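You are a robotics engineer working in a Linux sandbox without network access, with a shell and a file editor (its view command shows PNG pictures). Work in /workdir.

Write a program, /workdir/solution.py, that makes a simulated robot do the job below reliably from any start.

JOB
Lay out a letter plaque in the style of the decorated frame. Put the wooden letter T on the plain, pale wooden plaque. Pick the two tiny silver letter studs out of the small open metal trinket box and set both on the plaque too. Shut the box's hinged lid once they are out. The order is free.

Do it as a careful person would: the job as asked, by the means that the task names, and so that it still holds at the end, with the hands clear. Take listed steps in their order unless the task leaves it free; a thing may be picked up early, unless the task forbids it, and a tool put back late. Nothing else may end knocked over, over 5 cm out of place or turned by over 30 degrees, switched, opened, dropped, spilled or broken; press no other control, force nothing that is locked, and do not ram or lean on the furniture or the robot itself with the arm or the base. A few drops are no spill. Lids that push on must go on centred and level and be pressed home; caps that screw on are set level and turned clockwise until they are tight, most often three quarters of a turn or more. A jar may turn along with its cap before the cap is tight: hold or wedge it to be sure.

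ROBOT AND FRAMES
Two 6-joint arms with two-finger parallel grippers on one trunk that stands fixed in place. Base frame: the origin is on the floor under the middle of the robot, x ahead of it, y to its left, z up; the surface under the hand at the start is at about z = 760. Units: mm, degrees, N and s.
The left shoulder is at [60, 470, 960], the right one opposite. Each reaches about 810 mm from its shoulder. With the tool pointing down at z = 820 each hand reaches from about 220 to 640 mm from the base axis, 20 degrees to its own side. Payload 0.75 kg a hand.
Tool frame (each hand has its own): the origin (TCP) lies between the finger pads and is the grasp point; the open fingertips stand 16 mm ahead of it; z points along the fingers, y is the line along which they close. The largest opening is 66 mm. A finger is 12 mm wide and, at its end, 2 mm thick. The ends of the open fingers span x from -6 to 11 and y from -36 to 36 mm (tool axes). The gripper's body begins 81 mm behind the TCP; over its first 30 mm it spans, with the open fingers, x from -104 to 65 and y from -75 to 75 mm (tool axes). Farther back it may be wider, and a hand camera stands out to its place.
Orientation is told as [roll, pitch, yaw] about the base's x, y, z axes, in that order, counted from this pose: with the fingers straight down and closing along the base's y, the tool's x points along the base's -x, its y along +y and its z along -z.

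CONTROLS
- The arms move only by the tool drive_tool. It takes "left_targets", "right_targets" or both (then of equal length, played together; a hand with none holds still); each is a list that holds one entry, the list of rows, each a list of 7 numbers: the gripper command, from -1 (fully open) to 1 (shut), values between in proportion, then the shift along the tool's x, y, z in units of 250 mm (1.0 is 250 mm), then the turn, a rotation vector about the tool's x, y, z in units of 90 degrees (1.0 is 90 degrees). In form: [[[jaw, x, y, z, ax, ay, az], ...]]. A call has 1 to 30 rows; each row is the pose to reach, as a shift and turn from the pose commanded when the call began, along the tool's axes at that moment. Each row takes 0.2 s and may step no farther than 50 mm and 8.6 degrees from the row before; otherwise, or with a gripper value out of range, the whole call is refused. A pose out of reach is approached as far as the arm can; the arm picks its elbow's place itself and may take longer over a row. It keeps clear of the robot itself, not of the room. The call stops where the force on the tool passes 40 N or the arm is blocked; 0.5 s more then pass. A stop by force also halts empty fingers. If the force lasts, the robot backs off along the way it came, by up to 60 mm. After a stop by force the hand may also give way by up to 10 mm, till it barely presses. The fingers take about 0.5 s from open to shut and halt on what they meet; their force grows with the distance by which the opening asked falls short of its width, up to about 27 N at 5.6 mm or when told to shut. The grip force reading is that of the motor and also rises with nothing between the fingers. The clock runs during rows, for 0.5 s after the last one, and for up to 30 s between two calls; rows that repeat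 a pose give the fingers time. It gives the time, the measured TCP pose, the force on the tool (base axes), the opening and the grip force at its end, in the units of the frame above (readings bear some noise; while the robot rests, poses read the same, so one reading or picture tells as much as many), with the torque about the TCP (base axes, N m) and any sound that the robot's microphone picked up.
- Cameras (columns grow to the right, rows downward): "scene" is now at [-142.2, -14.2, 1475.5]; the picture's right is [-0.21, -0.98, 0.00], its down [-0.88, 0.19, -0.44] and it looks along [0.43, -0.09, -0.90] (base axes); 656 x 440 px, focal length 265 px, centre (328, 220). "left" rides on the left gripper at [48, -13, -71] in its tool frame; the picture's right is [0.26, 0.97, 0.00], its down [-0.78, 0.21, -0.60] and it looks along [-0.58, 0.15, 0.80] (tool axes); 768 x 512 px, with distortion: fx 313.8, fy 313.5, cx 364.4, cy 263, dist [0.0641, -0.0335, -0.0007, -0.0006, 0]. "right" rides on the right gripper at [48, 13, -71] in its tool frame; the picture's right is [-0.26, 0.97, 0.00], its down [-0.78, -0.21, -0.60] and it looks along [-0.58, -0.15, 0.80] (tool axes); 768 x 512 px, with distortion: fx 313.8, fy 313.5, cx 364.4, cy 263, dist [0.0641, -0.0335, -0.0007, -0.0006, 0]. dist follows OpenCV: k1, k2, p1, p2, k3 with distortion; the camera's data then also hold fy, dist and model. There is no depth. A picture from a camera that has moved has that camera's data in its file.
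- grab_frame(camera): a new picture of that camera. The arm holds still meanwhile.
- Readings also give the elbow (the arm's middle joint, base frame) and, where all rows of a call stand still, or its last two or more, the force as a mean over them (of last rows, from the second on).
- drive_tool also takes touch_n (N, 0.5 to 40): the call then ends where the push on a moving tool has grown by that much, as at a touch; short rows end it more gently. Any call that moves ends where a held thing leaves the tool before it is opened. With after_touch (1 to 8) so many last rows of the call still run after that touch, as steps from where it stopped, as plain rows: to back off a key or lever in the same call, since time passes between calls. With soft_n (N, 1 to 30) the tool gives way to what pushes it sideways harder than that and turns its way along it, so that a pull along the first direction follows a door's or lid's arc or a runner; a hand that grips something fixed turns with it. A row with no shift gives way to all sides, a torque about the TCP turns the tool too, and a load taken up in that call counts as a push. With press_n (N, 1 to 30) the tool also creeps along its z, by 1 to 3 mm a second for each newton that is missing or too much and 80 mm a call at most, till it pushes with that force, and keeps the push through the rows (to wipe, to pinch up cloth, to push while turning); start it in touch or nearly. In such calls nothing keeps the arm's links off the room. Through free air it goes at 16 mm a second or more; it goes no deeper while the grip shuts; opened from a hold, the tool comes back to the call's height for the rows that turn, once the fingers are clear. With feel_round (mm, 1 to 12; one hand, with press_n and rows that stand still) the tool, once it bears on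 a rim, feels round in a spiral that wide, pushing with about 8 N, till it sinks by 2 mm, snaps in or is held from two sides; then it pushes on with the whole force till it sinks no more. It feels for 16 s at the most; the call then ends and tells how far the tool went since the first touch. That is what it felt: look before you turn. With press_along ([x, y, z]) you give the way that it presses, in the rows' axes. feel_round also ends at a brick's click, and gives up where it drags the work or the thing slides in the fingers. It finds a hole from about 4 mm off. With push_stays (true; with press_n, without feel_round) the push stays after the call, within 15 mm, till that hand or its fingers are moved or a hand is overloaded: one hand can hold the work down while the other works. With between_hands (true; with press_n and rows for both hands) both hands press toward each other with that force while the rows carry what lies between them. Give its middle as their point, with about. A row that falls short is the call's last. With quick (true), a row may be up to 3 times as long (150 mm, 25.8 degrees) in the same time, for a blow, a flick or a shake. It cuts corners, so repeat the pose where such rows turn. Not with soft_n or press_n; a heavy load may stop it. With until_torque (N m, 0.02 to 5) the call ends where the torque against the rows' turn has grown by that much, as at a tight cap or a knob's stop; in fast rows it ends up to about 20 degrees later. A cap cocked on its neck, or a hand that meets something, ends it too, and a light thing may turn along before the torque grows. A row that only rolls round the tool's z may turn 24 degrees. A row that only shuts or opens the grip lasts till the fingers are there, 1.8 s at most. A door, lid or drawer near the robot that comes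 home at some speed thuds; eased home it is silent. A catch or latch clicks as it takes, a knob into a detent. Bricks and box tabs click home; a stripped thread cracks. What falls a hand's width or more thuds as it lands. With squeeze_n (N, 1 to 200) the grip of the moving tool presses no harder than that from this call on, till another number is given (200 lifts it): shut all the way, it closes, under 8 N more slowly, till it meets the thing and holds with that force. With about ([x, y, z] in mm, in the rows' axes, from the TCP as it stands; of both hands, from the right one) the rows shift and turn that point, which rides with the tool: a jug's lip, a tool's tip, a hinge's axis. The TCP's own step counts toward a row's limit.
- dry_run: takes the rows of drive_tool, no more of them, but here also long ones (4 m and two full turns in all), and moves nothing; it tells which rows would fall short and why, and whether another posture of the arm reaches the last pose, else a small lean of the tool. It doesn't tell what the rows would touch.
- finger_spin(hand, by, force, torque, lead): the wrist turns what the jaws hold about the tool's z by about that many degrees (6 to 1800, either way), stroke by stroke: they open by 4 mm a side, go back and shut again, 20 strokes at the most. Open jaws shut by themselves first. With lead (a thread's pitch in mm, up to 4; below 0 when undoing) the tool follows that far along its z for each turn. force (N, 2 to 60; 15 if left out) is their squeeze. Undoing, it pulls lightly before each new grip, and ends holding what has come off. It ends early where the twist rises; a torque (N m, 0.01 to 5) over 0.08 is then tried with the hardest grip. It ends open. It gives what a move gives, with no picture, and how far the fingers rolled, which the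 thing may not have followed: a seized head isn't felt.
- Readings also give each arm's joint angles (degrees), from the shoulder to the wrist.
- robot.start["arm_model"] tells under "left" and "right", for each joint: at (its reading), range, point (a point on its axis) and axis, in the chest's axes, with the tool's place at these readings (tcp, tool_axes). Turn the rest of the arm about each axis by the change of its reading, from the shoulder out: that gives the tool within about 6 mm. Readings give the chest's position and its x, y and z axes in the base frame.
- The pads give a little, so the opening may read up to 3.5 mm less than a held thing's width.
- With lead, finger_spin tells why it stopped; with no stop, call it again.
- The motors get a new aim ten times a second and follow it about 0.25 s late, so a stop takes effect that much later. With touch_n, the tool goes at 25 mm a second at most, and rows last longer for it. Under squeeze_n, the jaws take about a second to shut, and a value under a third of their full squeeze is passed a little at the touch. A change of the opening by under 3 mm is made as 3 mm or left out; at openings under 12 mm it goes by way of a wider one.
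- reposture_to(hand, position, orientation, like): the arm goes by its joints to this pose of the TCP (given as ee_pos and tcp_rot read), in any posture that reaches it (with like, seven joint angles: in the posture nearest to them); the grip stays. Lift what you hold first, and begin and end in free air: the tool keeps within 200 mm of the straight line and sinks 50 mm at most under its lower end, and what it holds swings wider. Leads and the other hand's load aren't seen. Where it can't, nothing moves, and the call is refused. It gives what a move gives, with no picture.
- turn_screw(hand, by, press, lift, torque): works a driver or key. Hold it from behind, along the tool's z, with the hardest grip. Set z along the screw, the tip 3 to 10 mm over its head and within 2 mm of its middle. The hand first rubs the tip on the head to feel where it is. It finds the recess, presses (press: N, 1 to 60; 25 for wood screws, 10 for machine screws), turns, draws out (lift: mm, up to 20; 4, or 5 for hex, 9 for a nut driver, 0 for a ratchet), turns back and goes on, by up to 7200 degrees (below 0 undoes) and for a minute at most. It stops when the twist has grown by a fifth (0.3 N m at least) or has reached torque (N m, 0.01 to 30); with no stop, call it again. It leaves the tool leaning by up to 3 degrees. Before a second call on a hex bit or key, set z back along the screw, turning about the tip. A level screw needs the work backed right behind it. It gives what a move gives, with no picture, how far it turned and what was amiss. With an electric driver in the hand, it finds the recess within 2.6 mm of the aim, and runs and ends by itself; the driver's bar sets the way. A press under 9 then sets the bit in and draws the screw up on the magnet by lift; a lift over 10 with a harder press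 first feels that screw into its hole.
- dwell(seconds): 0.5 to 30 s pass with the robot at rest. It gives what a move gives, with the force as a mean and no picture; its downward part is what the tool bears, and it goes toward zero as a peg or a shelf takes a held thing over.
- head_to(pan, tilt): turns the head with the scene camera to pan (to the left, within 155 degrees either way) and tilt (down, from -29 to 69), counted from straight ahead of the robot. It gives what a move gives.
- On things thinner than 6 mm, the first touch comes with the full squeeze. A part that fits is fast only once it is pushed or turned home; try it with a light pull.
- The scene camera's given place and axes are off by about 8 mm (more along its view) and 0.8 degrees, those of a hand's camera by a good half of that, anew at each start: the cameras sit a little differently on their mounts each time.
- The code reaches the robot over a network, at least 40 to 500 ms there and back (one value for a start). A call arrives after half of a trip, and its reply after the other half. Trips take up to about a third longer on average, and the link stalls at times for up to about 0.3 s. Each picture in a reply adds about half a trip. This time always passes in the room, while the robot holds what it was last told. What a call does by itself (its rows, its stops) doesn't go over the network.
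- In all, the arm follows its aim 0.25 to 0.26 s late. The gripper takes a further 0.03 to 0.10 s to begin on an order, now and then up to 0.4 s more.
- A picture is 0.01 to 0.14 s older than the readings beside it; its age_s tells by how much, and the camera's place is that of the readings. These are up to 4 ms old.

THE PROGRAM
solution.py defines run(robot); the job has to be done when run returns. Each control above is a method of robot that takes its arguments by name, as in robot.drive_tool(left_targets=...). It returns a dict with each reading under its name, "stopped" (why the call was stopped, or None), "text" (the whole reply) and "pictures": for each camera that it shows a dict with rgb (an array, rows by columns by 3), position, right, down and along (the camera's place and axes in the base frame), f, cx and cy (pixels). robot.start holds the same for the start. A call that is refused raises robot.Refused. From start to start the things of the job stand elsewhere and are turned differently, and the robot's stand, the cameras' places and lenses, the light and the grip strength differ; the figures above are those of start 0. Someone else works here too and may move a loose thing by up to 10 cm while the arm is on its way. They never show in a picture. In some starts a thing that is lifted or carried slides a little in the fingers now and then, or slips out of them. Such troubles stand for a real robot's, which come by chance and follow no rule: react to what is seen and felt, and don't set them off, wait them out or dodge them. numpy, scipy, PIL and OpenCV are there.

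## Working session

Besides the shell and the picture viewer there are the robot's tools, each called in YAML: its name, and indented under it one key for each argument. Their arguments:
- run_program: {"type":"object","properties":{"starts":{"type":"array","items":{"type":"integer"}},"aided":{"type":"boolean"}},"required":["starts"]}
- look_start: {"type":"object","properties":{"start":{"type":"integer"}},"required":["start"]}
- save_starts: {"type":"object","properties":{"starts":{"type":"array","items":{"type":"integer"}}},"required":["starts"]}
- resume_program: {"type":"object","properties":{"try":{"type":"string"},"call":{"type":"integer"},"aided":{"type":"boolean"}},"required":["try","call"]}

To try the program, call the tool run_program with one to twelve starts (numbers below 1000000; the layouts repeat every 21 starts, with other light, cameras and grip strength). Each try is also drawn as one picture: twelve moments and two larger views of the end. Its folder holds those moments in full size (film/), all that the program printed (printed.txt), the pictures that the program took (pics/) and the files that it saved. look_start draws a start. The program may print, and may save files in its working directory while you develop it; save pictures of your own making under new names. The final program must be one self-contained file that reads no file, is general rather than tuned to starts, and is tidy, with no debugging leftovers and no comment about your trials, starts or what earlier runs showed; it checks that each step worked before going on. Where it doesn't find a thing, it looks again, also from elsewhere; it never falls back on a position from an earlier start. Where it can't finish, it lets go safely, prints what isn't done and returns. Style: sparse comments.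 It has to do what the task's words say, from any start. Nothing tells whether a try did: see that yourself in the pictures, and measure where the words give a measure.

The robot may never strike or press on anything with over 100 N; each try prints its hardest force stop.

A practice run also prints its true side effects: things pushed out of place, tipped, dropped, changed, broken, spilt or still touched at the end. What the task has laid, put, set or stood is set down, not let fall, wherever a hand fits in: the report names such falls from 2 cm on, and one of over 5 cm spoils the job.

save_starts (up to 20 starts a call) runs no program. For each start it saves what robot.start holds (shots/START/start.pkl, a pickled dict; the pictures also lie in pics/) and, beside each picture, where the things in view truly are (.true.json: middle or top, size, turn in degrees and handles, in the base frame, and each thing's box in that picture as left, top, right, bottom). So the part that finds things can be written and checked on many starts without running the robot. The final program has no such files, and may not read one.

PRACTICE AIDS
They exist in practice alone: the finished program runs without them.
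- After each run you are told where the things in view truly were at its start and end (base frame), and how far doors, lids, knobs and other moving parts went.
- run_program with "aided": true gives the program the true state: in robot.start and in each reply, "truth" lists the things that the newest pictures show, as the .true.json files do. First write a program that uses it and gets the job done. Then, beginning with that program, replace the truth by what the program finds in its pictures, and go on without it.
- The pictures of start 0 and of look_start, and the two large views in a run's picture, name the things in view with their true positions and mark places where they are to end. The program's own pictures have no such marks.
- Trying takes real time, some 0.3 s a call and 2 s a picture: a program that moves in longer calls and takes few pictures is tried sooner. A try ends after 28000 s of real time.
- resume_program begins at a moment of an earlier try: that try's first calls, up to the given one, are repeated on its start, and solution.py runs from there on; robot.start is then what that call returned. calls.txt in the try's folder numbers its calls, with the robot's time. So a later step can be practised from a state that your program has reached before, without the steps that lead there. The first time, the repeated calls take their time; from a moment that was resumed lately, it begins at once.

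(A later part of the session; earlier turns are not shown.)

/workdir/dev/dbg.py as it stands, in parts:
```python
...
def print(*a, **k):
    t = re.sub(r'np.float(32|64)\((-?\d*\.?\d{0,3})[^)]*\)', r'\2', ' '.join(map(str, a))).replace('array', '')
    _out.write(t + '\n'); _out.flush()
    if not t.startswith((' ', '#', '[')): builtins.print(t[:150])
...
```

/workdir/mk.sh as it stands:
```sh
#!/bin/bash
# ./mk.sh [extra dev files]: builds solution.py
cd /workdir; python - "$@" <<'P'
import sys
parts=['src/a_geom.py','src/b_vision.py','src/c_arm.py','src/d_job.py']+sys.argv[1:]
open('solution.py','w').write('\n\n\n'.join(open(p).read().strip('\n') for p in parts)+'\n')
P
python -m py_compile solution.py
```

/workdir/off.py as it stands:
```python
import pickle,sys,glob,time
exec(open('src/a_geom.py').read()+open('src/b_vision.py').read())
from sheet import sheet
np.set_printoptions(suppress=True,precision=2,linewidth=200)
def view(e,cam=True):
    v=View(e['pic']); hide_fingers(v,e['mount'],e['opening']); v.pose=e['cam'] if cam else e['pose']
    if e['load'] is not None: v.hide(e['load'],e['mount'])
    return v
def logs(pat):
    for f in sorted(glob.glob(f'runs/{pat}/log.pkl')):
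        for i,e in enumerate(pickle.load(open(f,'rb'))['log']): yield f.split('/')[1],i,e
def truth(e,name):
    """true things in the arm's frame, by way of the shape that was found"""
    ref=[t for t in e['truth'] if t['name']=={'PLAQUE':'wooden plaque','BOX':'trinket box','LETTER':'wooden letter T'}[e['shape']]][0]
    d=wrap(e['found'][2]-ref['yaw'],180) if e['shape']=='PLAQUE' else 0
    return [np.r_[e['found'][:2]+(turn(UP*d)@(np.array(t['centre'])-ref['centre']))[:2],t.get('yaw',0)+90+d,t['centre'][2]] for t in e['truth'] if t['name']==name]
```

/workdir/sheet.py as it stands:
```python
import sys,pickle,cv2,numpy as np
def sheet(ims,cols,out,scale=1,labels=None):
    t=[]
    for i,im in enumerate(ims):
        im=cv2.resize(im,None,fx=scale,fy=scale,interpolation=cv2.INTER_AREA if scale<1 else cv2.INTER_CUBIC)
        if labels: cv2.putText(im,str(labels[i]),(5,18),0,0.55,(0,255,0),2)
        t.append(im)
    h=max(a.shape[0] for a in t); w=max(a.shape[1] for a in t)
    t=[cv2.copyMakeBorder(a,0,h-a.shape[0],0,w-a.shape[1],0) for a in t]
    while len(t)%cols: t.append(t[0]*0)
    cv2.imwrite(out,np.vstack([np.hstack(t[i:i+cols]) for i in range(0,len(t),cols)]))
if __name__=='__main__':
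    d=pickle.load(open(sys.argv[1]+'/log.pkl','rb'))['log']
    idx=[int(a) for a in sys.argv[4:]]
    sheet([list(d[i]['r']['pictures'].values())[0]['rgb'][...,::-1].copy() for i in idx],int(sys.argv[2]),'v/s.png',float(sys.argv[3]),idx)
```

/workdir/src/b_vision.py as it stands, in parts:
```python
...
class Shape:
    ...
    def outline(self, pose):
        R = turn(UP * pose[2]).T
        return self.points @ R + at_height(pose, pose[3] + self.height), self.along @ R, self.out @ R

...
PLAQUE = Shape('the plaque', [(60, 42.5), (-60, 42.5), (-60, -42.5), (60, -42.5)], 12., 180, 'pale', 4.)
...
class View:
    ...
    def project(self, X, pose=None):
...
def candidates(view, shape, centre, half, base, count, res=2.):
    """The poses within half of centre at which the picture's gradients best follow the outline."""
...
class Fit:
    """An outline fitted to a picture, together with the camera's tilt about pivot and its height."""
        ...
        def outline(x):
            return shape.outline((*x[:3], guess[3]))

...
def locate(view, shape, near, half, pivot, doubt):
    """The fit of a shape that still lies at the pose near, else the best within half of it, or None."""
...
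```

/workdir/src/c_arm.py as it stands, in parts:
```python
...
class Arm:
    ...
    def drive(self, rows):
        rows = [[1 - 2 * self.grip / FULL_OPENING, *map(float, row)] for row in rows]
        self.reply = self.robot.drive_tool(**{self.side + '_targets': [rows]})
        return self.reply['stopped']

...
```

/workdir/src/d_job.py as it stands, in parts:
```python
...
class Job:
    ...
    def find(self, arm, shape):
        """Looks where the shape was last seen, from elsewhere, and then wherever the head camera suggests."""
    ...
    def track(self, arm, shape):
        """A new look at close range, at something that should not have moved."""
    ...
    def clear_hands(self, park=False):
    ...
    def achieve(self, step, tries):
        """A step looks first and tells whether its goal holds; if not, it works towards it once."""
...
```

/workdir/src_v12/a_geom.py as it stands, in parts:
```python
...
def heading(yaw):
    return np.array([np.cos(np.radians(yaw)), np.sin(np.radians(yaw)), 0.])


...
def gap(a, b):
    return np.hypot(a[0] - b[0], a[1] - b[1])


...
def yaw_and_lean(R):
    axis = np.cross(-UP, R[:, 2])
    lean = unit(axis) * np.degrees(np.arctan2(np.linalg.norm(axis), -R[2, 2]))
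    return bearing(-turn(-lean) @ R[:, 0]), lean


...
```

View /workdir/runs/020_start221/film.png

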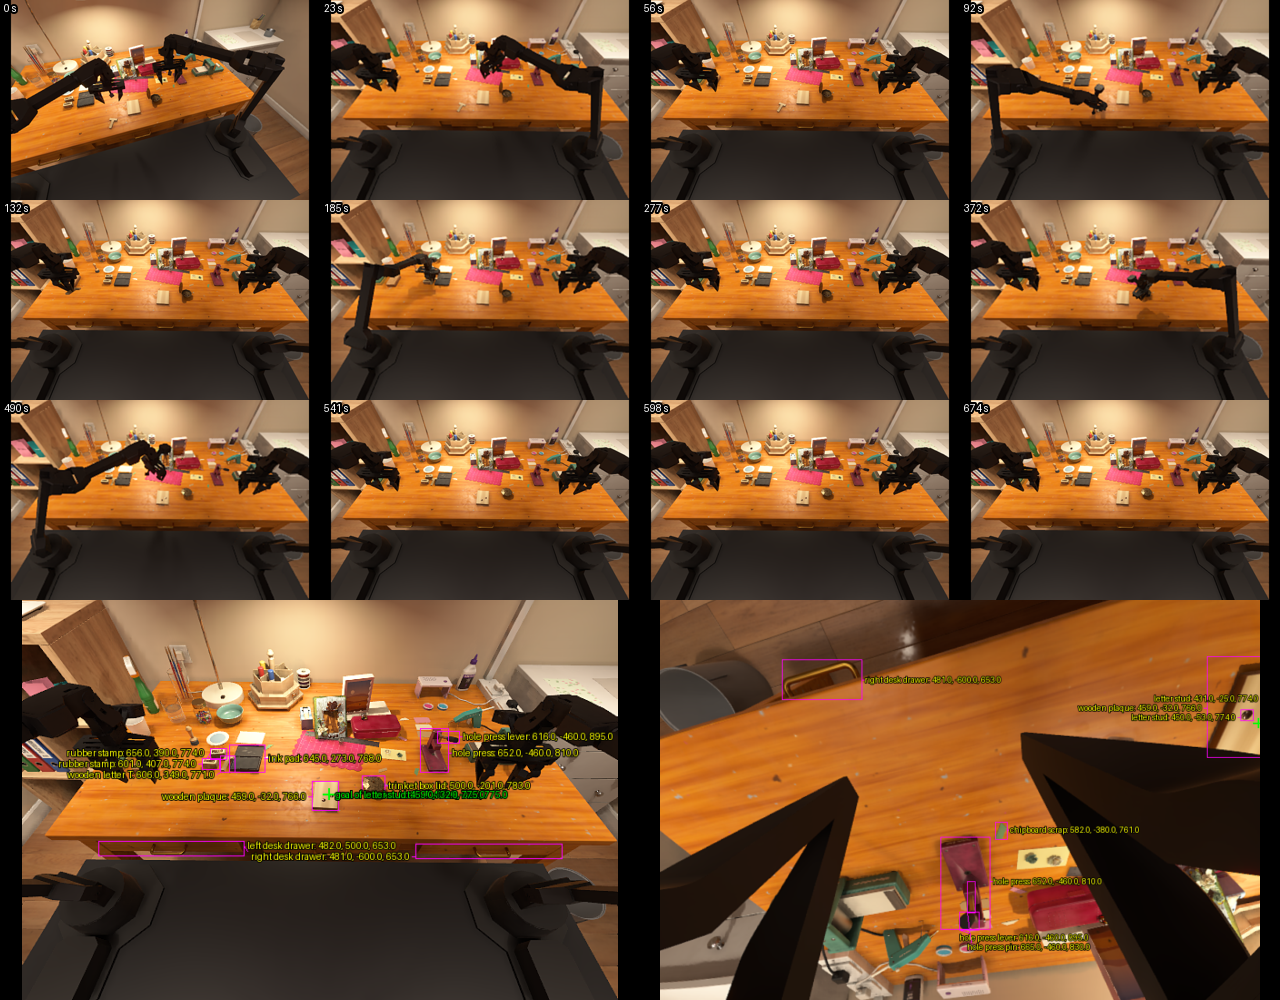

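```bash
cd /workdir; ls runs/020_start221 runs/020_start221/pics | head -70 | xargs; head -c 600 runs/020_start221/calls.txt; echo; cut -c1-60 runs/020_start221/calls.txt | sed -n 1,110p | awk '{printf "%s | ", $0} END {print ""}' | sed 's/drive_tool/d/g; s/  */ /g' | cut -c1-3500
```

```text
runs/020_start221: calls.txt film film.png pics printed.txt solution.py runs/020_start221/pics: 000_left.json 000_left.png 000_right.json 000_right.png 000_scene.json 000_scene.png 008_scene.json 008_scene.png 010_scene.json 010_scene.png 012_scene.json 012_scene.png 016_right.json 016_right.png 017_right.json 017_right.png 021_right.json 021_right.png 023_right.json 023_right.png 028_scene.json 028_scene.png 032_left.json 032_left.png 037_scene.json 037_scene.png 041_left.json 041_left.png 042_left.json 042_left.png 046_left.json 046_left.png 048_left.json 048_left.png 051_left.json 051_left.png 056_left.json 056_left.png 058_left.json 058_left.png 076_left.json 076_left.png 080_left.json 080_left.png 084_left.json 084_left.png 089_scene.json 089_scene.png 093_left.json 093_left.png 095_left.json 095_left.png 099_left.json 099_left.png 102_left.json 102_left.png 106_left.json 106_left.png 137_left.json 137_left.png 139_left.json
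1 1.3 s drive_tool
2 7.3 s drive_tool
3 8.6 s drive_tool
4 13.0 s drive_tool
5 14.4 s head_to
6 14.5 s grab_frame
7 16.3 s head_to
8 16.4 s grab_frame
9 17.7 s head_to
10 17.9 s grab_frame
11 23.4 s drive_tool
12 25.4 s drive_tool
13 25.6 s grab_frame
14 25.8 s grab_frame
15 27.3 s drive_tool
16 28.8 s drive_tool
17 28.9 s grab_frame
18 31.7 s drive_tool
19 31.8 s grab_frame
20 34.1 s drive_tool
21 38.0 s drive_tool
22 39.1 s head_to
23 39.2 s grab_frame
24 45.0 s drive_tool
25 47.1 s drive_tool
26 47.2 s grab_frame
27 49.4 s drive_tool
28 54.7 s drive_tool
29 55.8 s head_to
30 55.9 s grab_fra
1 1.3 s d | 2 7.3 s d | 3 8.6 s d | 4 13.0 s d | 5 14.4 s head_to | 6 14.5 s grab_frame | 7 16.3 s head_to | 8 16.4 s grab_frame | 9 17.7 s head_to | 10 17.9 s grab_frame | 11 23.4 s d | 12 25.4 s d | 13 25.6 s grab_frame | 14 25.8 s grab_frame | 15 27.3 s d | 16 28.8 s d | 17 28.9 s grab_frame | 18 31.7 s d | 19 31.8 s grab_frame | 20 34.1 s d | 21 38.0 s d | 22 39.1 s head_to | 23 39.2 s grab_frame | 24 45.0 s d | 25 47.1 s d | 26 47.2 s grab_frame | 27 49.4 s d | 28 54.7 s d | 29 55.8 s head_to | 30 55.9 s grab_frame | 31 62.9 s d | 32 65.0 s d | 33 65.1 s grab_frame | 34 65.4 s grab_frame | 35 67.3 s d | 36 68.5 s d | 37 68.7 s grab_frame | 38 72.5 s d | 39 72.7 s grab_frame | 40 76.0 s d | 41 76.2 s grab_frame | 42 78.0 s d | 43 81.9 s d | 44 83.7 s d | 45 83.8 s grab_frame | 46 85.6 s d | 47 85.7 s grab_frame | 48 87.0 s d | 49 88.5 s d | 50 89.8 s d | 51 91.0 s d | 52 92.3 s d | 53 93.5 s d | 54 94.8 s d | 55 96.0 s d | 56 97.3 s d | 57 98.9 s d | 58 100.6 s d | 59 107.2 s d | 60 108.1 s d | 61 108.2 s grab_frame | 62 111.3 s d | 63 115.9 s d | 64 116.1 s grab_frame | 65 118.6 s d | 66 122.5 s d | 67 122.7 s grab_frame | 68 124.3 s d | 69 130.4 s d | 70 131.5 s head_to | 71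 131.7 s grab_frame | 72 137.4 s d | 73 138.9 s d | 74 139.0 s grab_frame | 75 143.7 s d | 76 143.9 s grab_frame | 77 145.9 s d | 78 147.8 s d | 79 147.9 s grab_frame | 80 150.4 s d | 81 152.4 s d | 82 152.6 s grab_frame | 83 154.9 s d | 84 156.7 s d | 85 156.9 s grab_frame | 86 158.5 s d | 87 160.0 s d | 88 161.4 s d | 89 162.9 s d | 90 164.3 s d | 91 165.8 s d | 92 167.3 s d | 93 168.8 s d | 94 170.3 s d | 95 171.7 s d | 96 173.1 s d | 97 174.8 s d | 98 176.2 s d | 99 177.4 s d | 100 178.7 s d | 101 179.9 s d | 102 181.2 s d | 103 182.4 s d | 104 183.7 s d | 105 184.9 s d | 106 186.2 s d | 107 187.4 s d | 108 189.1 s d | 109 192.3 s d | 110 193.9 s d | 
```

```bash
cd /workdir && python - <<'P'
import cv2
from sheet import sheet
n=['032','046','076','080','084','093','095','099','106']
sheet([cv2.imread(f'runs/020_start221/pics/{k}_left.png') for k in n],3,'v/s.png',.56,n)
P
```

```text
(no output)
```

View /workdir/v/s.png

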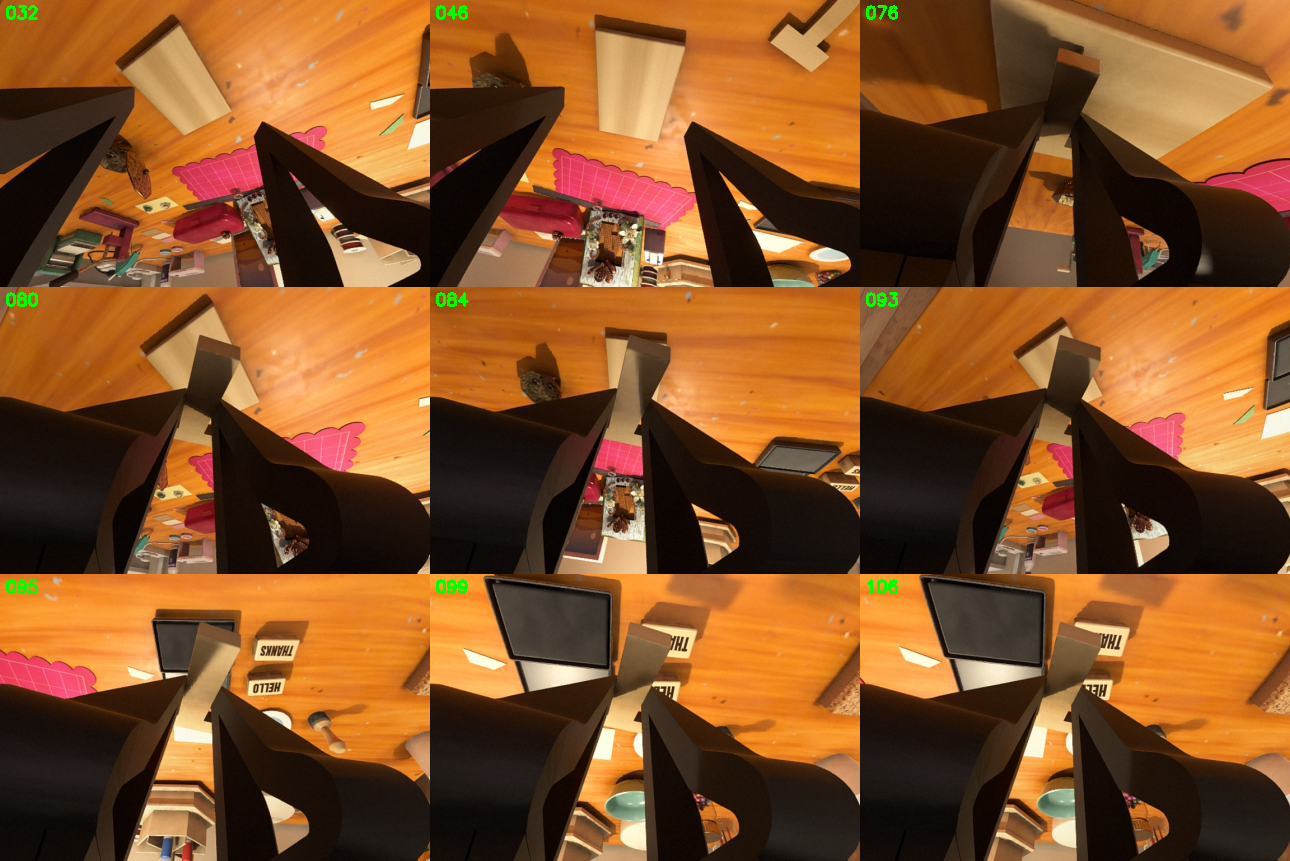

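```bash
cd /workdir
cat > dev/onlyT.py <<'P'
def _run(robot):
    job = Job(robot)
    job.achieve(job.get_bearings, 3)
    print('Done.' if job.achieve(job.lay_letter, 2) else 'Not done')
    job.clear_hands(park=True)
P
./mk.sh dev/dbg.py dev/onlyT.py
```

```text
(no output)
```

run_program:
  starts: [221]
  aided: true

```text
start 221: the program ran to its end; ended at 136 s after 74 calls; force stops 0; side effects: none; picture: runs/021_start221/film.png
truly, at the start (base frame, mm): wooden letter T middle [373.0, 117.0, 764.0], turned -113.0 degrees; wooden plaque middle [461.0, -33.0, 766.0], turned -3.0 degrees; letter stud middle [486.0, -186.0, 771.0], turned -90.0 degrees; letter stud middle [478.0, -211.0, 771.0], turned -90.0 degrees; trinket box lid middle [509.0, -155.0, 816.0], turned to 105.0 degrees (shut 0.0, open 105.0); trinket box middle [490.0, -200.0, 770.0], turned -90.0 degrees; chipboard scrap middle [590.0, -251.0, 761.0], turned -65.0 degrees; hole press lever middle [616.0, -460.0, 895.0], turned to -0.0 degrees (shut 0.0, open 30.0); middle desk drawer middle [481.0, -50.0, 653.0], slid to 0.0 (shut 0.0, open 320.0); chipboard scrap middle [582.0, -380.0, 761.0], turned -20.0 degrees; chipboard scrap middle [651.0, 189.0, 761.0], turned -105.0 degrees; ink pad middle [640.0, 280.0, 768.0], turned -90.0 degrees; self-adhesive rose middle [670.0, -330.0, 766.0], turned -16.0 degrees; pink craft mat middle [708.0, -50.0, 761.0], turned -103.0 degrees; waxed backing card middle [680.0, -308.0, 760.0], turned -98.0 degrees; self-adhesive rose middle [690.0, -285.0, 766.0], turned -53.0 degrees
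truly, at the end (base frame, mm): wooden letter T middle [450.0, -37.0, 776.0], turned 176.0 degrees; wooden plaque middle [457.0, -33.0, 766.0], turned -3.0 degrees; letter stud middle [486.0, -186.0, 771.0], turned -90.0 degrees; letter stud middle [478.0, -211.0, 771.0], turned -90.0 degrees; trinket box lid middle [509.0, -155.0, 816.0], turned to 105.0 degrees (shut 0.0, open 105.0); hole press lever middle [616.0, -460.0, 895.0], turned to -0.0 degrees (shut 0.0, open 30.0); trinket box middle [490.0, -200.0, 770.0], turned -90.0 degrees; chipboard scrap middle [582.0, -380.0, 761.0], turned -20.0 degrees; rubber stamp middle [600.0, 390.0, 774.0], turned -90.0 degrees; hole press pin middle [665.0, -460.0, 830.0], slid to -0.0 (shut 0.0, open 22.0); left desk drawer middle [482.0, 500.0, 653.0], slid to 0.0 (shut 0.0, open 320.0); chipboard scrap middle [590.0, -251.0, 761.0], turned -65.0 degrees; ink pad middle [640.0, 280.0, 768.0], turned -90.0 degrees; rubber stamp middle [655.0, 390.0, 774.0], turned -85.0 degrees; hole press middle [652.0, -460.0, 810.0], turned -90.0 degrees; right desk drawer middle [481.0, -600.0, 653.0], slid to 0.0 (shut 0.0, open 320.0)
truly, parts that move: trinket box lid turns from 0 (shut) to 105 (open) degrees: 105 at the start, 105 to 105 on the way, 105 at the end; hole press lever turns from 0 (shut) to 30 (open) degrees: -0 at the start, -0 to -0 on the way, -0 at the end; middle desk drawer slides from 0 (shut) to 320 (open) mm: 0 at the start, 0 to 0 on the way, 0 at the end; left desk drawer slides from 0 (shut) to 320 (open) mm: 0 at the start, 0 to 0 on the way, 0 at the end; hole press pin slides from 0 (shut) to 22 (open) mm: -0 at the start, -0 to -0 on the way, -0 at the end; right desk drawer slides from 0 (shut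) to 320 (open) mm: 0 at the start, 0 to 0 on the way, 0 at the end
Done.
```

```bash
cd /workdir && cat > a28.py <<'P'
exec(open('off.py').read())
ims=[];lab=[]
for run,i,e in list(logs('01[2-9]_*'))+list(logs('021_*')):
    if e['load'] is None or e.get('shape')!='PLAQUE' or e['tool'][0][2]>860: continue
    v=view(e,cam=False); f=Fit(v,PLAQUE,e['near'],e['tool'][0],e['doubt'],spread=4.)
    lean=np.linalg.norm(yaw_and_lean(e['tool'][1])[1])
    if e['side']=='left' or f.match<.92 or f.seen<.4: print(run,i,e['side'][0],'ln%.0f'%lean,'m%.2f s%.2f'%(f.match,f.seen),f.plausible,f.firm,(f.pose-e['near'])[:3].round(1),f.correction.round(1),e['found'] is not None)
    if e['side']=='left' and (f.match<.9 or f.seen<.3 or run[:3]=='021'):
        im=np.ascontiguousarray(e['pic']['rgb'][...,::-1]); im[v.free<.5]//=2
        for u in v.project(PLAQUE.outline(f.pose)[0],f.camera): cv2.circle(im,tuple(int(a) for a in u),2,(0,255,0),-1)
        ims.append(im); lab.append(run+' %d'%i)
sheet(ims[-6:],3,'v/s.png',.56,lab[-6:])
P
python a28.py
```

```text
012_start1 13 l ln29 m0.96 s0.69 True True [ 0.2  0.8 -0.4] [ 0.4 -0.6  3.5] True
012_start1 32 r ln0 m0.88 s0.56 True True [-0.2 -0.3 -1.2] [-0.5  0.  -1.1] True
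012_start12 13 l ln1 m0.61 s0.48 True True [-0.9  1.   0. ] [-0.1 -0.1  1.3] True
012_start9 13 l ln1 m1.00 s0.32 True True [-1.2 -1.6  0.2] [ 0.8 -0.4  2.2] True
012_start9 23 r ln22 m0.89 s0.64 True True [ 0.  -2.3  0.4] [-0.8 -0.6 -1. ] True
013_start11 13 l ln24 m0.34 s0.57 True False [0.  0.3 0.5] [-0. -0.  0.] True
013_start11 27 r ln15 m1.00 s0.35 True True [ 0.7 -2.2 -0.2] [ 0.3 -0.4  0.7] True
013_start11 35 r ln4 m0.77 s0.55 True True [-2.8 -2.  -0.1] [-0.5  1.1  1.4] True
013_start12 18 l ln1 m0.98 s0.46 True True [-0.3  0.5  0.3] [-0.  -0.2  1.2] True
013_start12 28 r ln28 m0.88 s0.51 True True [-1.9 -1.4  0.1] [-1.6 -1.  -0.6] True
013_start3 18 r ln8 m0.90 s0.57 True True [-0.2 -0.9 -0.5] [-0.2 -0.4  1.2] True
013_start3 23 r ln12 m0.77 s0.56 True True [-0.2 -0.1  0.3] [ 0.1 -0.1  0.2] True
013_start7 18 r ln16 m0.86 s0.48 True True [-2.  -3.1  0. ] [-0.9  0.1  1.5] True
013_start7 26 r ln10 m0.87 s0.38 True False [1.4 0.5 0.2] [-0.9  0.2 -0.6] True
014_start11 17 l ln24 m1.00 s0.53 True True [5.9 1.5 0.8] [0.1 0.1 0.7] True
014_start11 72 r ln3 m0.88 s0.47 True True [-1.7 -2.2 -0.3] [0.4 0.7 0.7] True
014_start12 12 l ln0 m0.61 s0.45 True False [ 0.5 -3.4 -1.1] [ 0.6 -0.4  0. ] True
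014_start12 22 r ln26 m0.88 s0.49 True True [-1.6 -1.8 -0. ] [-1.3 -1.  -0.6] True
014_start3 52 r ln8 m0.90 s0.57 True True [ 0.   0.2 -0.5] [-0.7 -0.5 -0.1] True
014_start7 13 l ln0 m1.00 s0.55 True True [ 2.9 -2.6 -0.6] [-0.1  0.1  1.9] True
014_start7 42 r ln20 m1.00 s0.32 True True [-0.8 -2.3 -0.3] [-0.7 -0.5 -0.1] True
016_start4 56 l ln0 m0.98 s0.42 True True [ 8.8  0.4 -1.8] [1.1 0.3 2.1] True
016_start6 55 l ln1 m0.97 s0.36 True True [-0.3 -0.4  0.3] [-0.2  0.1  2. ] True
017_start4 40 l ln0 m1.00 s0.39 True True [ 1.9 -4.1 -0.2] [-0.2  0.1  1. ] True
017_start6 29 l ln0 m1.00 s0.34 True True [-1.4  0.1  0.3] [ 0.  -0.2 -0. ] True
018_start3 25 l ln1 m0.97 s0.31 True True [-1.6 -0.  -0.5] [ 0.1 -0.3  0.4] True
018_start4 31 l ln0 m1.00 s0.41 True True [-0.9 -0.7 -0.4] [-0.  -0.1  1.6] True
019_start13 31 l ln0 m0.97 s0.60 True True [-0.6  0.1  0.2] [-0.  -0.4  0.3] True
019_start14 26 l ln14 m1.00 s0.48 True True [ 1.2  2.5 -0.1] [1.  0.3 0.7] True
019_start17 25 l ln0 m0.12 s0.31 True False [-0.  -1.3 -0.5] [0.1 0.  0. ] True
021_start221 9 l ln24 m0.55 s0.41 True True [ 4.5 -2.   0.8] [0.2 0.3 0.4] True
```

View /workdir/v/s.png

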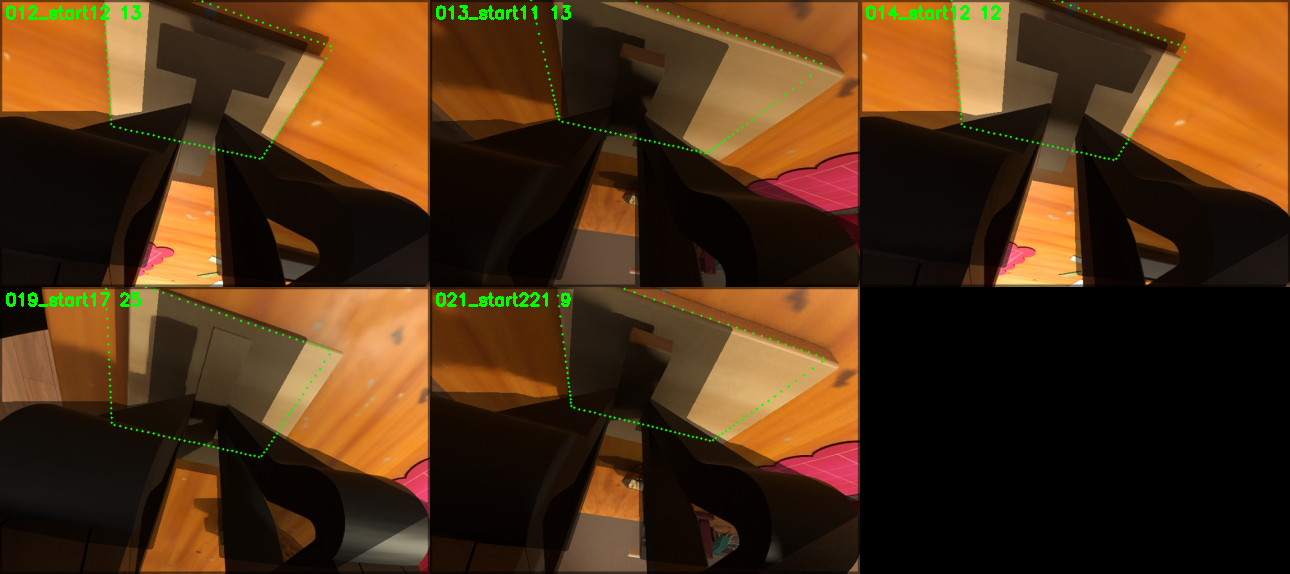

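```bash
cd /workdir && cat > a29.py <<'P'
exec(open('off.py').read())
import json,copy
from multiprocessing import Pool
cv2.setNumThreads(1)
items=[(run,i,e) for run,i,e in list(logs('01[2-9]_*'))+list(logs('021_*')) if e['load'] is not None and e.get('shape')=='PLAQUE' and e['tool'][0][2]<860 and e['found'] is not None]
e=dict(items[-1][2]); J=json.load(open('runs/020_start221/pics/076_left.json')); J=J.get('camera',J)
pic=dict(e['pic']); pic.update({k:J[k] for k in ('position','right','down','along')}); pic['rgb']=cv2.imread('runs/020_start221/pics/076_left.png')[...,::-1]
a,b=View(e['pic']).pose,View(pic).pose
e.update(pic=pic,pose=(e['pose'][0]+b[0]-a[0],e['pose'][1]@a[1].T@b[1])); items.append(('020',76,e))
def confirms(f,near,m=.8): return f.plausible and f.match>m and f.seen>.2 and gap(f.pose,near)<12
def v0(view,shape,near,half,pivot,doubt): return locate(view,shape,near,half,pivot,doubt)
def mk(first,count,res):
    def v(view,shape,near,half,pivot,doubt):
        fit=Fit(view,shape,near,pivot,doubt,first,spread=4.)
        if confirms(fit,near): return fit
        fits=[fit]+[Fit(view,shape,g,pivot,doubt) for g in candidates(view,shape,near,half,near[3],count,res)]
        return max((f for f in fits if f.firm and f.match>.65 or confirms(f,near)),key=lambda f:f.score,default=None)
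    return v
def v4(view,shape,near,half,pivot,doubt):
    fit=Fit(view,shape,near,pivot,doubt,spread=4.)
    if confirms(fit,near): return fit
    fits=[fit]+[Fit(view,shape,g,pivot,doubt) for g in candidates(view,shape,near,half,near[3],4)]
    fits+=[Fit(view,shape,near+np.r_[6*heading(a)[:2],0,0],pivot,doubt,spread=4.) for a in range(0,360,60)]
    return max((f for f in fits if f.firm and f.match>.65 or confirms(f,near)),key=lambda f:f.score,default=None)
V=[v0,mk((16,10,6,4,3),4,2.),mk((36,24,16,10,6,4,3),4,2.),v4]
def job(it):
    run,i,e=it; v=view(e,cam=False); rng=np.random.default_rng(i); out=[]
    for k in range(8 if e['side']=='left' else 2):
        near=e['found']+np.r_[rng.uniform(2,9)*heading(rng.uniform(0,360))[:2],rng.uniform(-2,2),0]
        row=[]
        for fn in V:
            f=fn(v,PLAQUE,near,15,e['tool'][0],e['doubt'])
            row.append(99 if f is None or gap(f.pose,near)>15 else gap(f.pose,e['found']))
        out.append(row)
    return np.array(out)
if __name__=='__main__':
    with Pool(2) as p: R=p.map(job,items)
    for (run,i,e),r in zip(items,R):
        if (r>5).any(): print(run,i,e['side'][0],'lost',(r==99).sum(0),'off',((r>5)&(r<99)).sum(0))
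    A=np.vstack(R); print(len(A),'lost',(A==99).sum(0),'off>5',((A>5)&(A<99)).sum(0))
P
time python a29.py
```

```text
012_start1 13 l lost [0 0 0 0] off [0 0 1 0]
012_start9 13 l lost [0 0 0 0] off [1 1 0 1]
013_start11 13 l lost [0 0 0 0] off [3 3 4 3]
013_start12 18 l lost [0 0 0 0] off [1 1 0 1]
013_start7 26 r lost [1 1 2 0] off [1 1 0 1]
014_start12 12 l lost [0 0 0 0] off [2 2 0 2]
018_start3 25 l lost [0 0 0 0] off [1 1 1 1]
019_start14 26 l lost [0 0 0 0] off [1 1 0 1]
021_start221 9 l lost [0 0 0 0] off [0 0 1 1]
020 76 l lost [0 0 0 0] off [0 0 0 2]
192 lost [1 1 2 0] off>5 [10 10  7 13]
real	0m23.888s
user	0m36.487s
sys	0m1.438s
```

```bash
cd /workdir && ls && cat mk.sh && wc -l src/*.py && cat src/a_geom.py src/c_arm.py
```

```text
__pycache__
a1.py
a10.py
a11.py
a12.py
a13.py
a14.py
a15.py
a16.py
a17.py
a18.py
a19.py
a2.py
a20.py
a20d.py
a21.py
a22.py
a23.py
a24.py
a25.py
a26.py
a27.py
a28.py
a29.py
a3.py
a4.py
a5.py
a6.py
a7.py
a8.py
a9.py
crop.py
dev
mk.sh
moved.py
off.py
patches.pkl
pics
runs
sheet.py
shots
show.py
solution.py
solution_v11.py
solution_v12.py
src
src_v10
src_v11
src_v12
start0
studs.pkl
summ.py
tab.py
v
#!/bin/bash
# ./mk.sh [extra dev files]: builds solution.py
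cd /workdir; python - "$@" <<'P'
import sys
parts=['src/a_geom.py','src/b_vision.py','src/c_arm.py','src/d_job.py']+sys.argv[1:]
open('solution.py','w').write('\n\n\n'.join(open(p).read().strip('\n') for p in parts)+'\n')
P
python -m py_compile solution.py
   86 src/a_geom.py
  293 src/b_vision.py
  269 src/c_arm.py
  365 src/d_job.py
 1013 total
"""Lay out the letter plaque: the T and both studs onto the plaque, then shut the trinket box.

The arms' readings are off by several degrees, so every step is steered by the hand's own
camera, which is first located from the fingertips and levelled from the plaque's outline.
"""
import itertools

import cv2
import numpy as np
from scipy.ndimage import map_coordinates
from scipy.spatial.transform import Rotation

UP = np.array([0., 0., 1.])
DOWN = np.diag([-1., 1., -1.])
TABLE = 760.
PLAQUE_TOP = TABLE + 12
BOX_FLOOR = TABLE + 9
LEANING = TABLE + 8.5  # about the middle of a thing that leans on the plaque's edge
HINGE_OUT, HINGE_Z, LID_OPEN = 36.8, TABLE + 21, 105.
STUD_RADIUS, STUD_HEIGHT = 6.5, 3.
LETTER_BALANCE = 8.6  # from the T's middle to its centre of mass
PINCH = np.array([2.5, 0., 16.2])  # middle of the fingertips, tool frame
FULL_OPENING = 66.
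STEADY = np.diag([.01, .01, .1]) ** 2  # the doubt about a camera that a fit is not to move
ASKEW = np.diag([15., 15., 4.]) ** 2  # the doubt that lets a fit follow a leaning thing
CARRY, ABOVE_ALL, HIGH = TABLE + 37, TABLE + 125, TABLE + 195


class Failed(Exception):
    pass


def turn(vector):
    return Rotation.from_rotvec(vector, degrees=True).as_matrix()


def rotvec(R):
    return Rotation.from_matrix(R).as_rotvec(degrees=True)


def unit(v):
    return v / (np.linalg.norm(v, axis=-1, keepdims=True) + 1e-12)


def wrap(angle, period=360):
    return (angle + period / 2) % period - period / 2


def heading(yaw):
    return np.array([np.cos(np.radians(yaw)), np.sin(np.radians(yaw)), 0.])


def bearing(v):
    return np.degrees(np.arctan2(v[1], v[0]))


def at_height(p, z):
    return np.array([p[0], p[1], z], float)


def gap(a, b):
    return np.hypot(a[0] - b[0], a[1] - b[1])


def attitude(yaw, lean=(0., 0., 0.)):
    """Fingers down and the camera looking towards yaw, then leant by a level rotation vector."""
    return turn(lean) @ turn(UP * yaw) @ DOWN


def yaw_and_lean(R):
    axis = np.cross(-UP, R[:, 2])
    lean = unit(axis) * np.degrees(np.arctan2(np.linalg.norm(axis), -R[2, 2]))
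    return bearing(-turn(-lean) @ R[:, 0]), lean


def solve(misfit, x, mean, prior, scale, rounds=4):
    """Gauss-Newton with Cauchy weights on the misfits; prior is an information matrix."""
    for _ in range(rounds):
        r = misfit(x)
        J = np.stack([(misfit(x + d) - r) / .01 for d in .01 * np.eye(len(x))], 1)
        w = 1 / (1 + (r / scale) ** 2)
        info = J.T @ (J * w[:, None]) + prior
        x = x - np.linalg.solve(info, J.T @ (w * r) + prior @ (x - mean))
    return x, misfit(x), info


# ---------------------------------------------------------------- moving

class Chain:
    """An arm's kinematics in the frame of its readings."""
    JOINTS = [0, 1, 3, 4, 5, 6]

    def __init__(self, start, side):
        model = start['arm_model'][side]
        chest, origin = np.array(start['chest axes']), np.array(start['chest position'])
        self.rest = np.array(model['at'])[self.JOINTS]
        self.points = np.array(model['point'])[self.JOINTS] @ chest + origin
        self.axes = unit(np.array(model['axis'])[self.JOINTS] @ chest)
        self.tcp = model['tcp'] @ chest + origin
        self.tool = Rotation.from_matrix((model['tool_axes'] @ chest).T).as_matrix()

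    def forward(self, q):
        R, t, axes, points = np.eye(3), np.zeros(3), [], []
        for axis, point, D in zip(self.axes, self.points, turn(self.axes * (q - self.rest)[:, None])):
            axes.append(R @ axis)
            points.append(R @ point + t)
            R, t = R @ D, t + R @ (point - D @ point)
        p = R @ self.tcp + t
        return p, R @ self.tool, np.c_[np.radians(np.cross(axes, p - points)), axes].T

    def inverse(self, p, R, q):
        for _ in range(40):
            at, axes, J = self.forward(q)
            error = np.r_[p - at, rotvec(R @ axes.T)]
            if abs(error).max() < .01:
                return q
            step = np.linalg.solve(J.T @ J + 1e-3 * np.eye(6), J.T @ error)
            q = q + step * min(1, 10 / abs(step).max())
        raise Failed('a pose is out of reach')


def clearance(pose, opening, points, load=0.):
    """The least distance from the points to the fingers, a held thing of that radius, the camera and the body."""
    x, y, z = ((points - pose[0]) @ attitude(*pose[1:])).T
    up, y = -z, abs(y)
    parts = ((abs(x + .045 * up) - 5 - .285 * up, y - opening / 2 - 2.3 - .36 * up, -up),
             (np.hypot(x, y) - load, abs(up - 4) - 4),
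             (abs(x - 50) - 28, y - 42, 68 - up),
             (abs(x + 22) - 85, y - 75, 97 - up))
    return min((np.linalg.norm(np.maximum(d, 0), axis=0) + np.minimum(np.max(d, 0), 0)).min() for d in parts)


def raised(pose, height):
    return pose[0] + UP * height, *pose[1:]


class Arm:
    """Poses are those of the fingertips, as (tip, yaw, lean), corrected by what the camera saw."""
    TRAIL = np.array([.15, 1.2, .35, .1, .15, .15])  # degrees by which friction holds each joint back
    AT_REST = np.array([0, .6, 0, 0, 0, 0])
    REACH, WRIST = 566., 216.  # with a straighter elbow, friction reads as a large force

    def __init__(self, robot, side):
        self.robot, self.side, self.reply = robot, side, robot.start
        self.chain = Chain(robot.start, side)
        self.shoulder = self.chain.points[1]
        self.trail = self.AT_REST
        self.grip = FULL_OPENING
        self.load = None  # the hull of what is held, tool frame
        self.tilt, self.shift = np.eye(3), np.zeros(3)
        self.doubt = np.diag([5., 5., 6.]) ** 2
        self.calibrated = self.parked = False
        (p, R), (eye, axes) = self.reading(), View(robot.start['pictures'][side]).pose
        self.mount = R.T @ (eye - p), R.T @ axes
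        self.view = self.last_held = None

    def reading(self):
        R = Rotation.from_euler('xyz', self.reply[self.side + '_tcp_rot'], degrees=True).as_matrix()
        return np.array(self.reply[self.side + '_ee_pos']), R @ DOWN

    def joints(self):
        return self.chain.inverse(*self.reading(), np.array(self.reply[self.side + '_joint angles'])[Chain.JOINTS])

    def tool(self):
        p, R = self.reading()
        return p + self.shift, self.tilt @ R

    @property
    def pose(self):
        p, R = self.tool()
        return p + R @ PINCH, *yaw_and_lean(R)

    @property
    def tip(self):
        return self.pose[0]

    @property
    def opening(self):
        return self.reply[self.side + '_grip_width']

    def outward(self, point):
        return bearing(point[:2] - self.shoulder[:2])

    def twist(self, tip, yaw):
        """The last joint's share of a yaw."""
        return wrap(yaw - self.outward(tip))

    def reaches(self, pose):
        wrist = pose[0] - self.shift - self.WRIST * self.tilt.T @ attitude(*pose[1:])[:, 2]
        return np.linalg.norm(wrist - self.shoulder) < self.REACH

    def first_in_reach(self, point, pose_for):
        axis = np.cross(heading(self.outward(point)), UP)
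        for angle in range(0, 37, 2):
            pose = pose_for(axis * angle)
            if self.reaches(pose) or np.linalg.norm(pose[2]) > 35:
                break
        return pose

    def stance(self, tip, yaw, lean=0.):
        """That pose, leant outwards no more than reaching it takes."""
        return self.first_in_reach(tip, lambda more: (tip, yaw, lean + more))

    def vantage(self, point, z, yaw):
        """A pose at height z from which the point shows above the fingertips."""
        def pose_for(lean):
            R = attitude(yaw, lean)
            eye, ray = R @ (self.mount[0] - PINCH), R @ self.mount[1] @ [0, -.3, 1]
            return point - eye - ray * (point[2] - z - eye[2]) / ray[2], yaw, lean

        return self.first_in_reach(point, pose_for)

    def between(self, a, b, t):
        tip = a[0] + t * (b[0] - a[0])
        twist = (1 - t) * self.twist(*a[:2]) + t * self.twist(*b[:2])
        return tip, self.outward(tip) + twist, (1 - t) * a[2] + t * b[2]

    def drive(self, rows):
        rows = [[1 - 2 * self.grip / FULL_OPENING, *map(float, row)] for row in rows]
        self.reply = self.robot.drive_tool(**{self.side + '_targets': [rows]})
        return self.reply['stopped']

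        if opening != self.grip:
            self.grip, self.load = opening, None
            self.drive(np.zeros((4, 6)))

    def grasp(self, least, most, hull):
        self.set_grip(0)
        if not least < self.opening < most:
            raise Failed('the grasp missed')
        self.load, self.last_held = PINCH + hull, self.tip

    def follow(self, path):
        """Runs through the poses, one a row, leading each joint by its friction. Tells of a stop."""
        start, q, trail = self.pose, self.joints(), self.trail
        aims = [q + self.TRAIL * trail]
        for tip, yaw, lean in path:
            R = attitude(yaw, lean)
            q, before = self.chain.inverse(tip - R @ PINCH - self.shift, self.tilt.T @ R, q), q
            trail = np.clip(trail + (q - before) / .1, -1, 1)
            aims.append(q + self.TRAIL * trail)
        poses = [self.chain.forward(aim)[:2] for aim in aims + aims[-1:]]
        self.parked = False
        for i in range(0, len(poses) - 1, 30):
            p0, R0 = poses[i]
            rows = [np.r_[(p - p0) @ R0 / 250, rotvec(R0.T @ R) / 90] for p, R in poses[i + 1:i + 31]]
            stop = self.drive(rows)
            if stop:
                break
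        self.trail = self.AT_REST if stop else trail
        travel = np.linalg.norm(self.tip - start[0]) + abs(wrap(self.pose[1] - start[1]))
        self.doubt = self.doubt + np.diag([1., 1., 3.]) * travel / 200
        if self.load is not None:
            if stop:
                self.drive(np.zeros((4, 6)))
            self.last_held = self.tip
            if self.opening < 7:
                self.load = None
                raise Failed('it slipped out of the fingers')
        return stop

    def line(self, pose, pace):
        here = self.pose
        swing = abs(self.twist(*pose[:2]) - self.twist(*here[:2])) + abs(self.outward(pose[0]) - self.outward(here[0]))
        rows = max(np.linalg.norm(pose[0] - here[0]) / pace, (swing + np.linalg.norm(pose[2] - here[2])) / 3.5)
        t = np.linspace(0, 1, int(rows) + 3)[1:]
        return [self.between(here, pose, s) for s in t * t * (3 - 2 * t)]

    def go(self, pose, pace=12., within=9.):
        for _ in range(3):
            stop = self.follow(self.line(pose, pace))
            if stop:
                pace /= 2
            elif np.linalg.norm(self.tip - pose[0]) < within:
                return
        if stop:
            raise Failed('the hand was blocked')

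    def lift(self, z):
        tip, yaw, lean = self.pose
        if tip[2] < z - 6:
            self.go(self.stance(at_height(tip, z), yaw, lean))

    def hop(self, pose):
        """Goes there over the top of the open lid."""
        z = max(ABOVE_ALL, self.tip[2], pose[0][2])
        self.lift(z)
        if pose[0][2] < z - 12:
            self.go(self.stance(at_height(pose[0], z), *pose[1:]), 20., 20.)
        self.go(pose, 20.)

    def touch(self, pose):
        """Lowers the tip to the pose in short steps until it stalls; tells how far above the pose."""
        owed, corner = 0., 5 * np.sin(np.radians(np.linalg.norm(pose[2])))
        for _ in range(30):
            tip = self.tip
            above = tip[2] - corner - pose[0][2]
            step = np.clip(.4 * above, 2.5, 9)
            aim = at_height(pose[0] if above > 3 and not owed else tip, tip[2] - step)
            self.follow(self.line((aim, *pose[1:]), 5.))
            sunk = tip[2] - self.tip[2]
            owed = owed + step - sunk if sunk < .5 * step else 0.
            if above < -16 or sunk < .8 and owed > (3.5 if above < 3 else 8):
                if pose[0][2] + above < TABLE + 5:
                    self.ease(owed)
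                return above - sunk
        raise Failed('the hand did not come down')

    def ease(self, push):
        """Takes the push off the desk, on which a closing finger would jam."""
        here = self.pose
        self.follow(self.line(raised(here, max(push - 1.5, 2)), 5.))
        if self.tip[2] > here[0][2] + 1.2:
            self.follow(self.line(raised(here, .5), 5.))

    def park(self):
        if not self.parked:
            self.lift(ABOVE_ALL)
            tip, yaw, _ = self.pose
            self.go(self.stance(at_height(tip, max(tip[2], 990)), yaw), 20., 20.)
            self.go((np.array([300., np.sign(self.shoulder[1]) * 420, 1005.]), 0., np.zeros(3)), 20., 20.)
            self.parked = True

    def let_go(self):
        """Sets down what is still held and raises the open hand."""
        if self.load is not None:
            tip, yaw, lean = self.pose
            self.touch(self.stance(at_height(tip, PLAQUE_TOP), yaw, lean))
        if self.grip == 0:
            self.set_grip(self.opening + 9)
        self.lift(ABOVE_ALL)
        self.set_grip(FULL_OPENING)

    def picture(self):
        return View(self.robot.grab_frame(camera=self.side)['pictures'][self.side])

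    def look(self):
        self.view = view = self.picture()
        hide_fingers(view, self.mount, self.opening)
        if self.load is not None:
            view.hide(self.load, self.mount)
        p, R = self.tool()
        view.pose = p + R @ self.mount[0], R @ self.mount[1]
        return view

    def see(self, shape, near, half):
        """Where the shape lies, or None. Its outline also corrects the hand's tilt and height."""
        fit = locate(self.look(), shape, near, half, self.tool()[0], self.doubt)
        if fit:
            self.view.pose = fit.camera
            self.tilt = turn([*fit.correction[:2], 0.]) @ self.tilt
            self.shift[2] += fit.correction[2]
            self.doubt = fit.doubt
            return fit.pose
```

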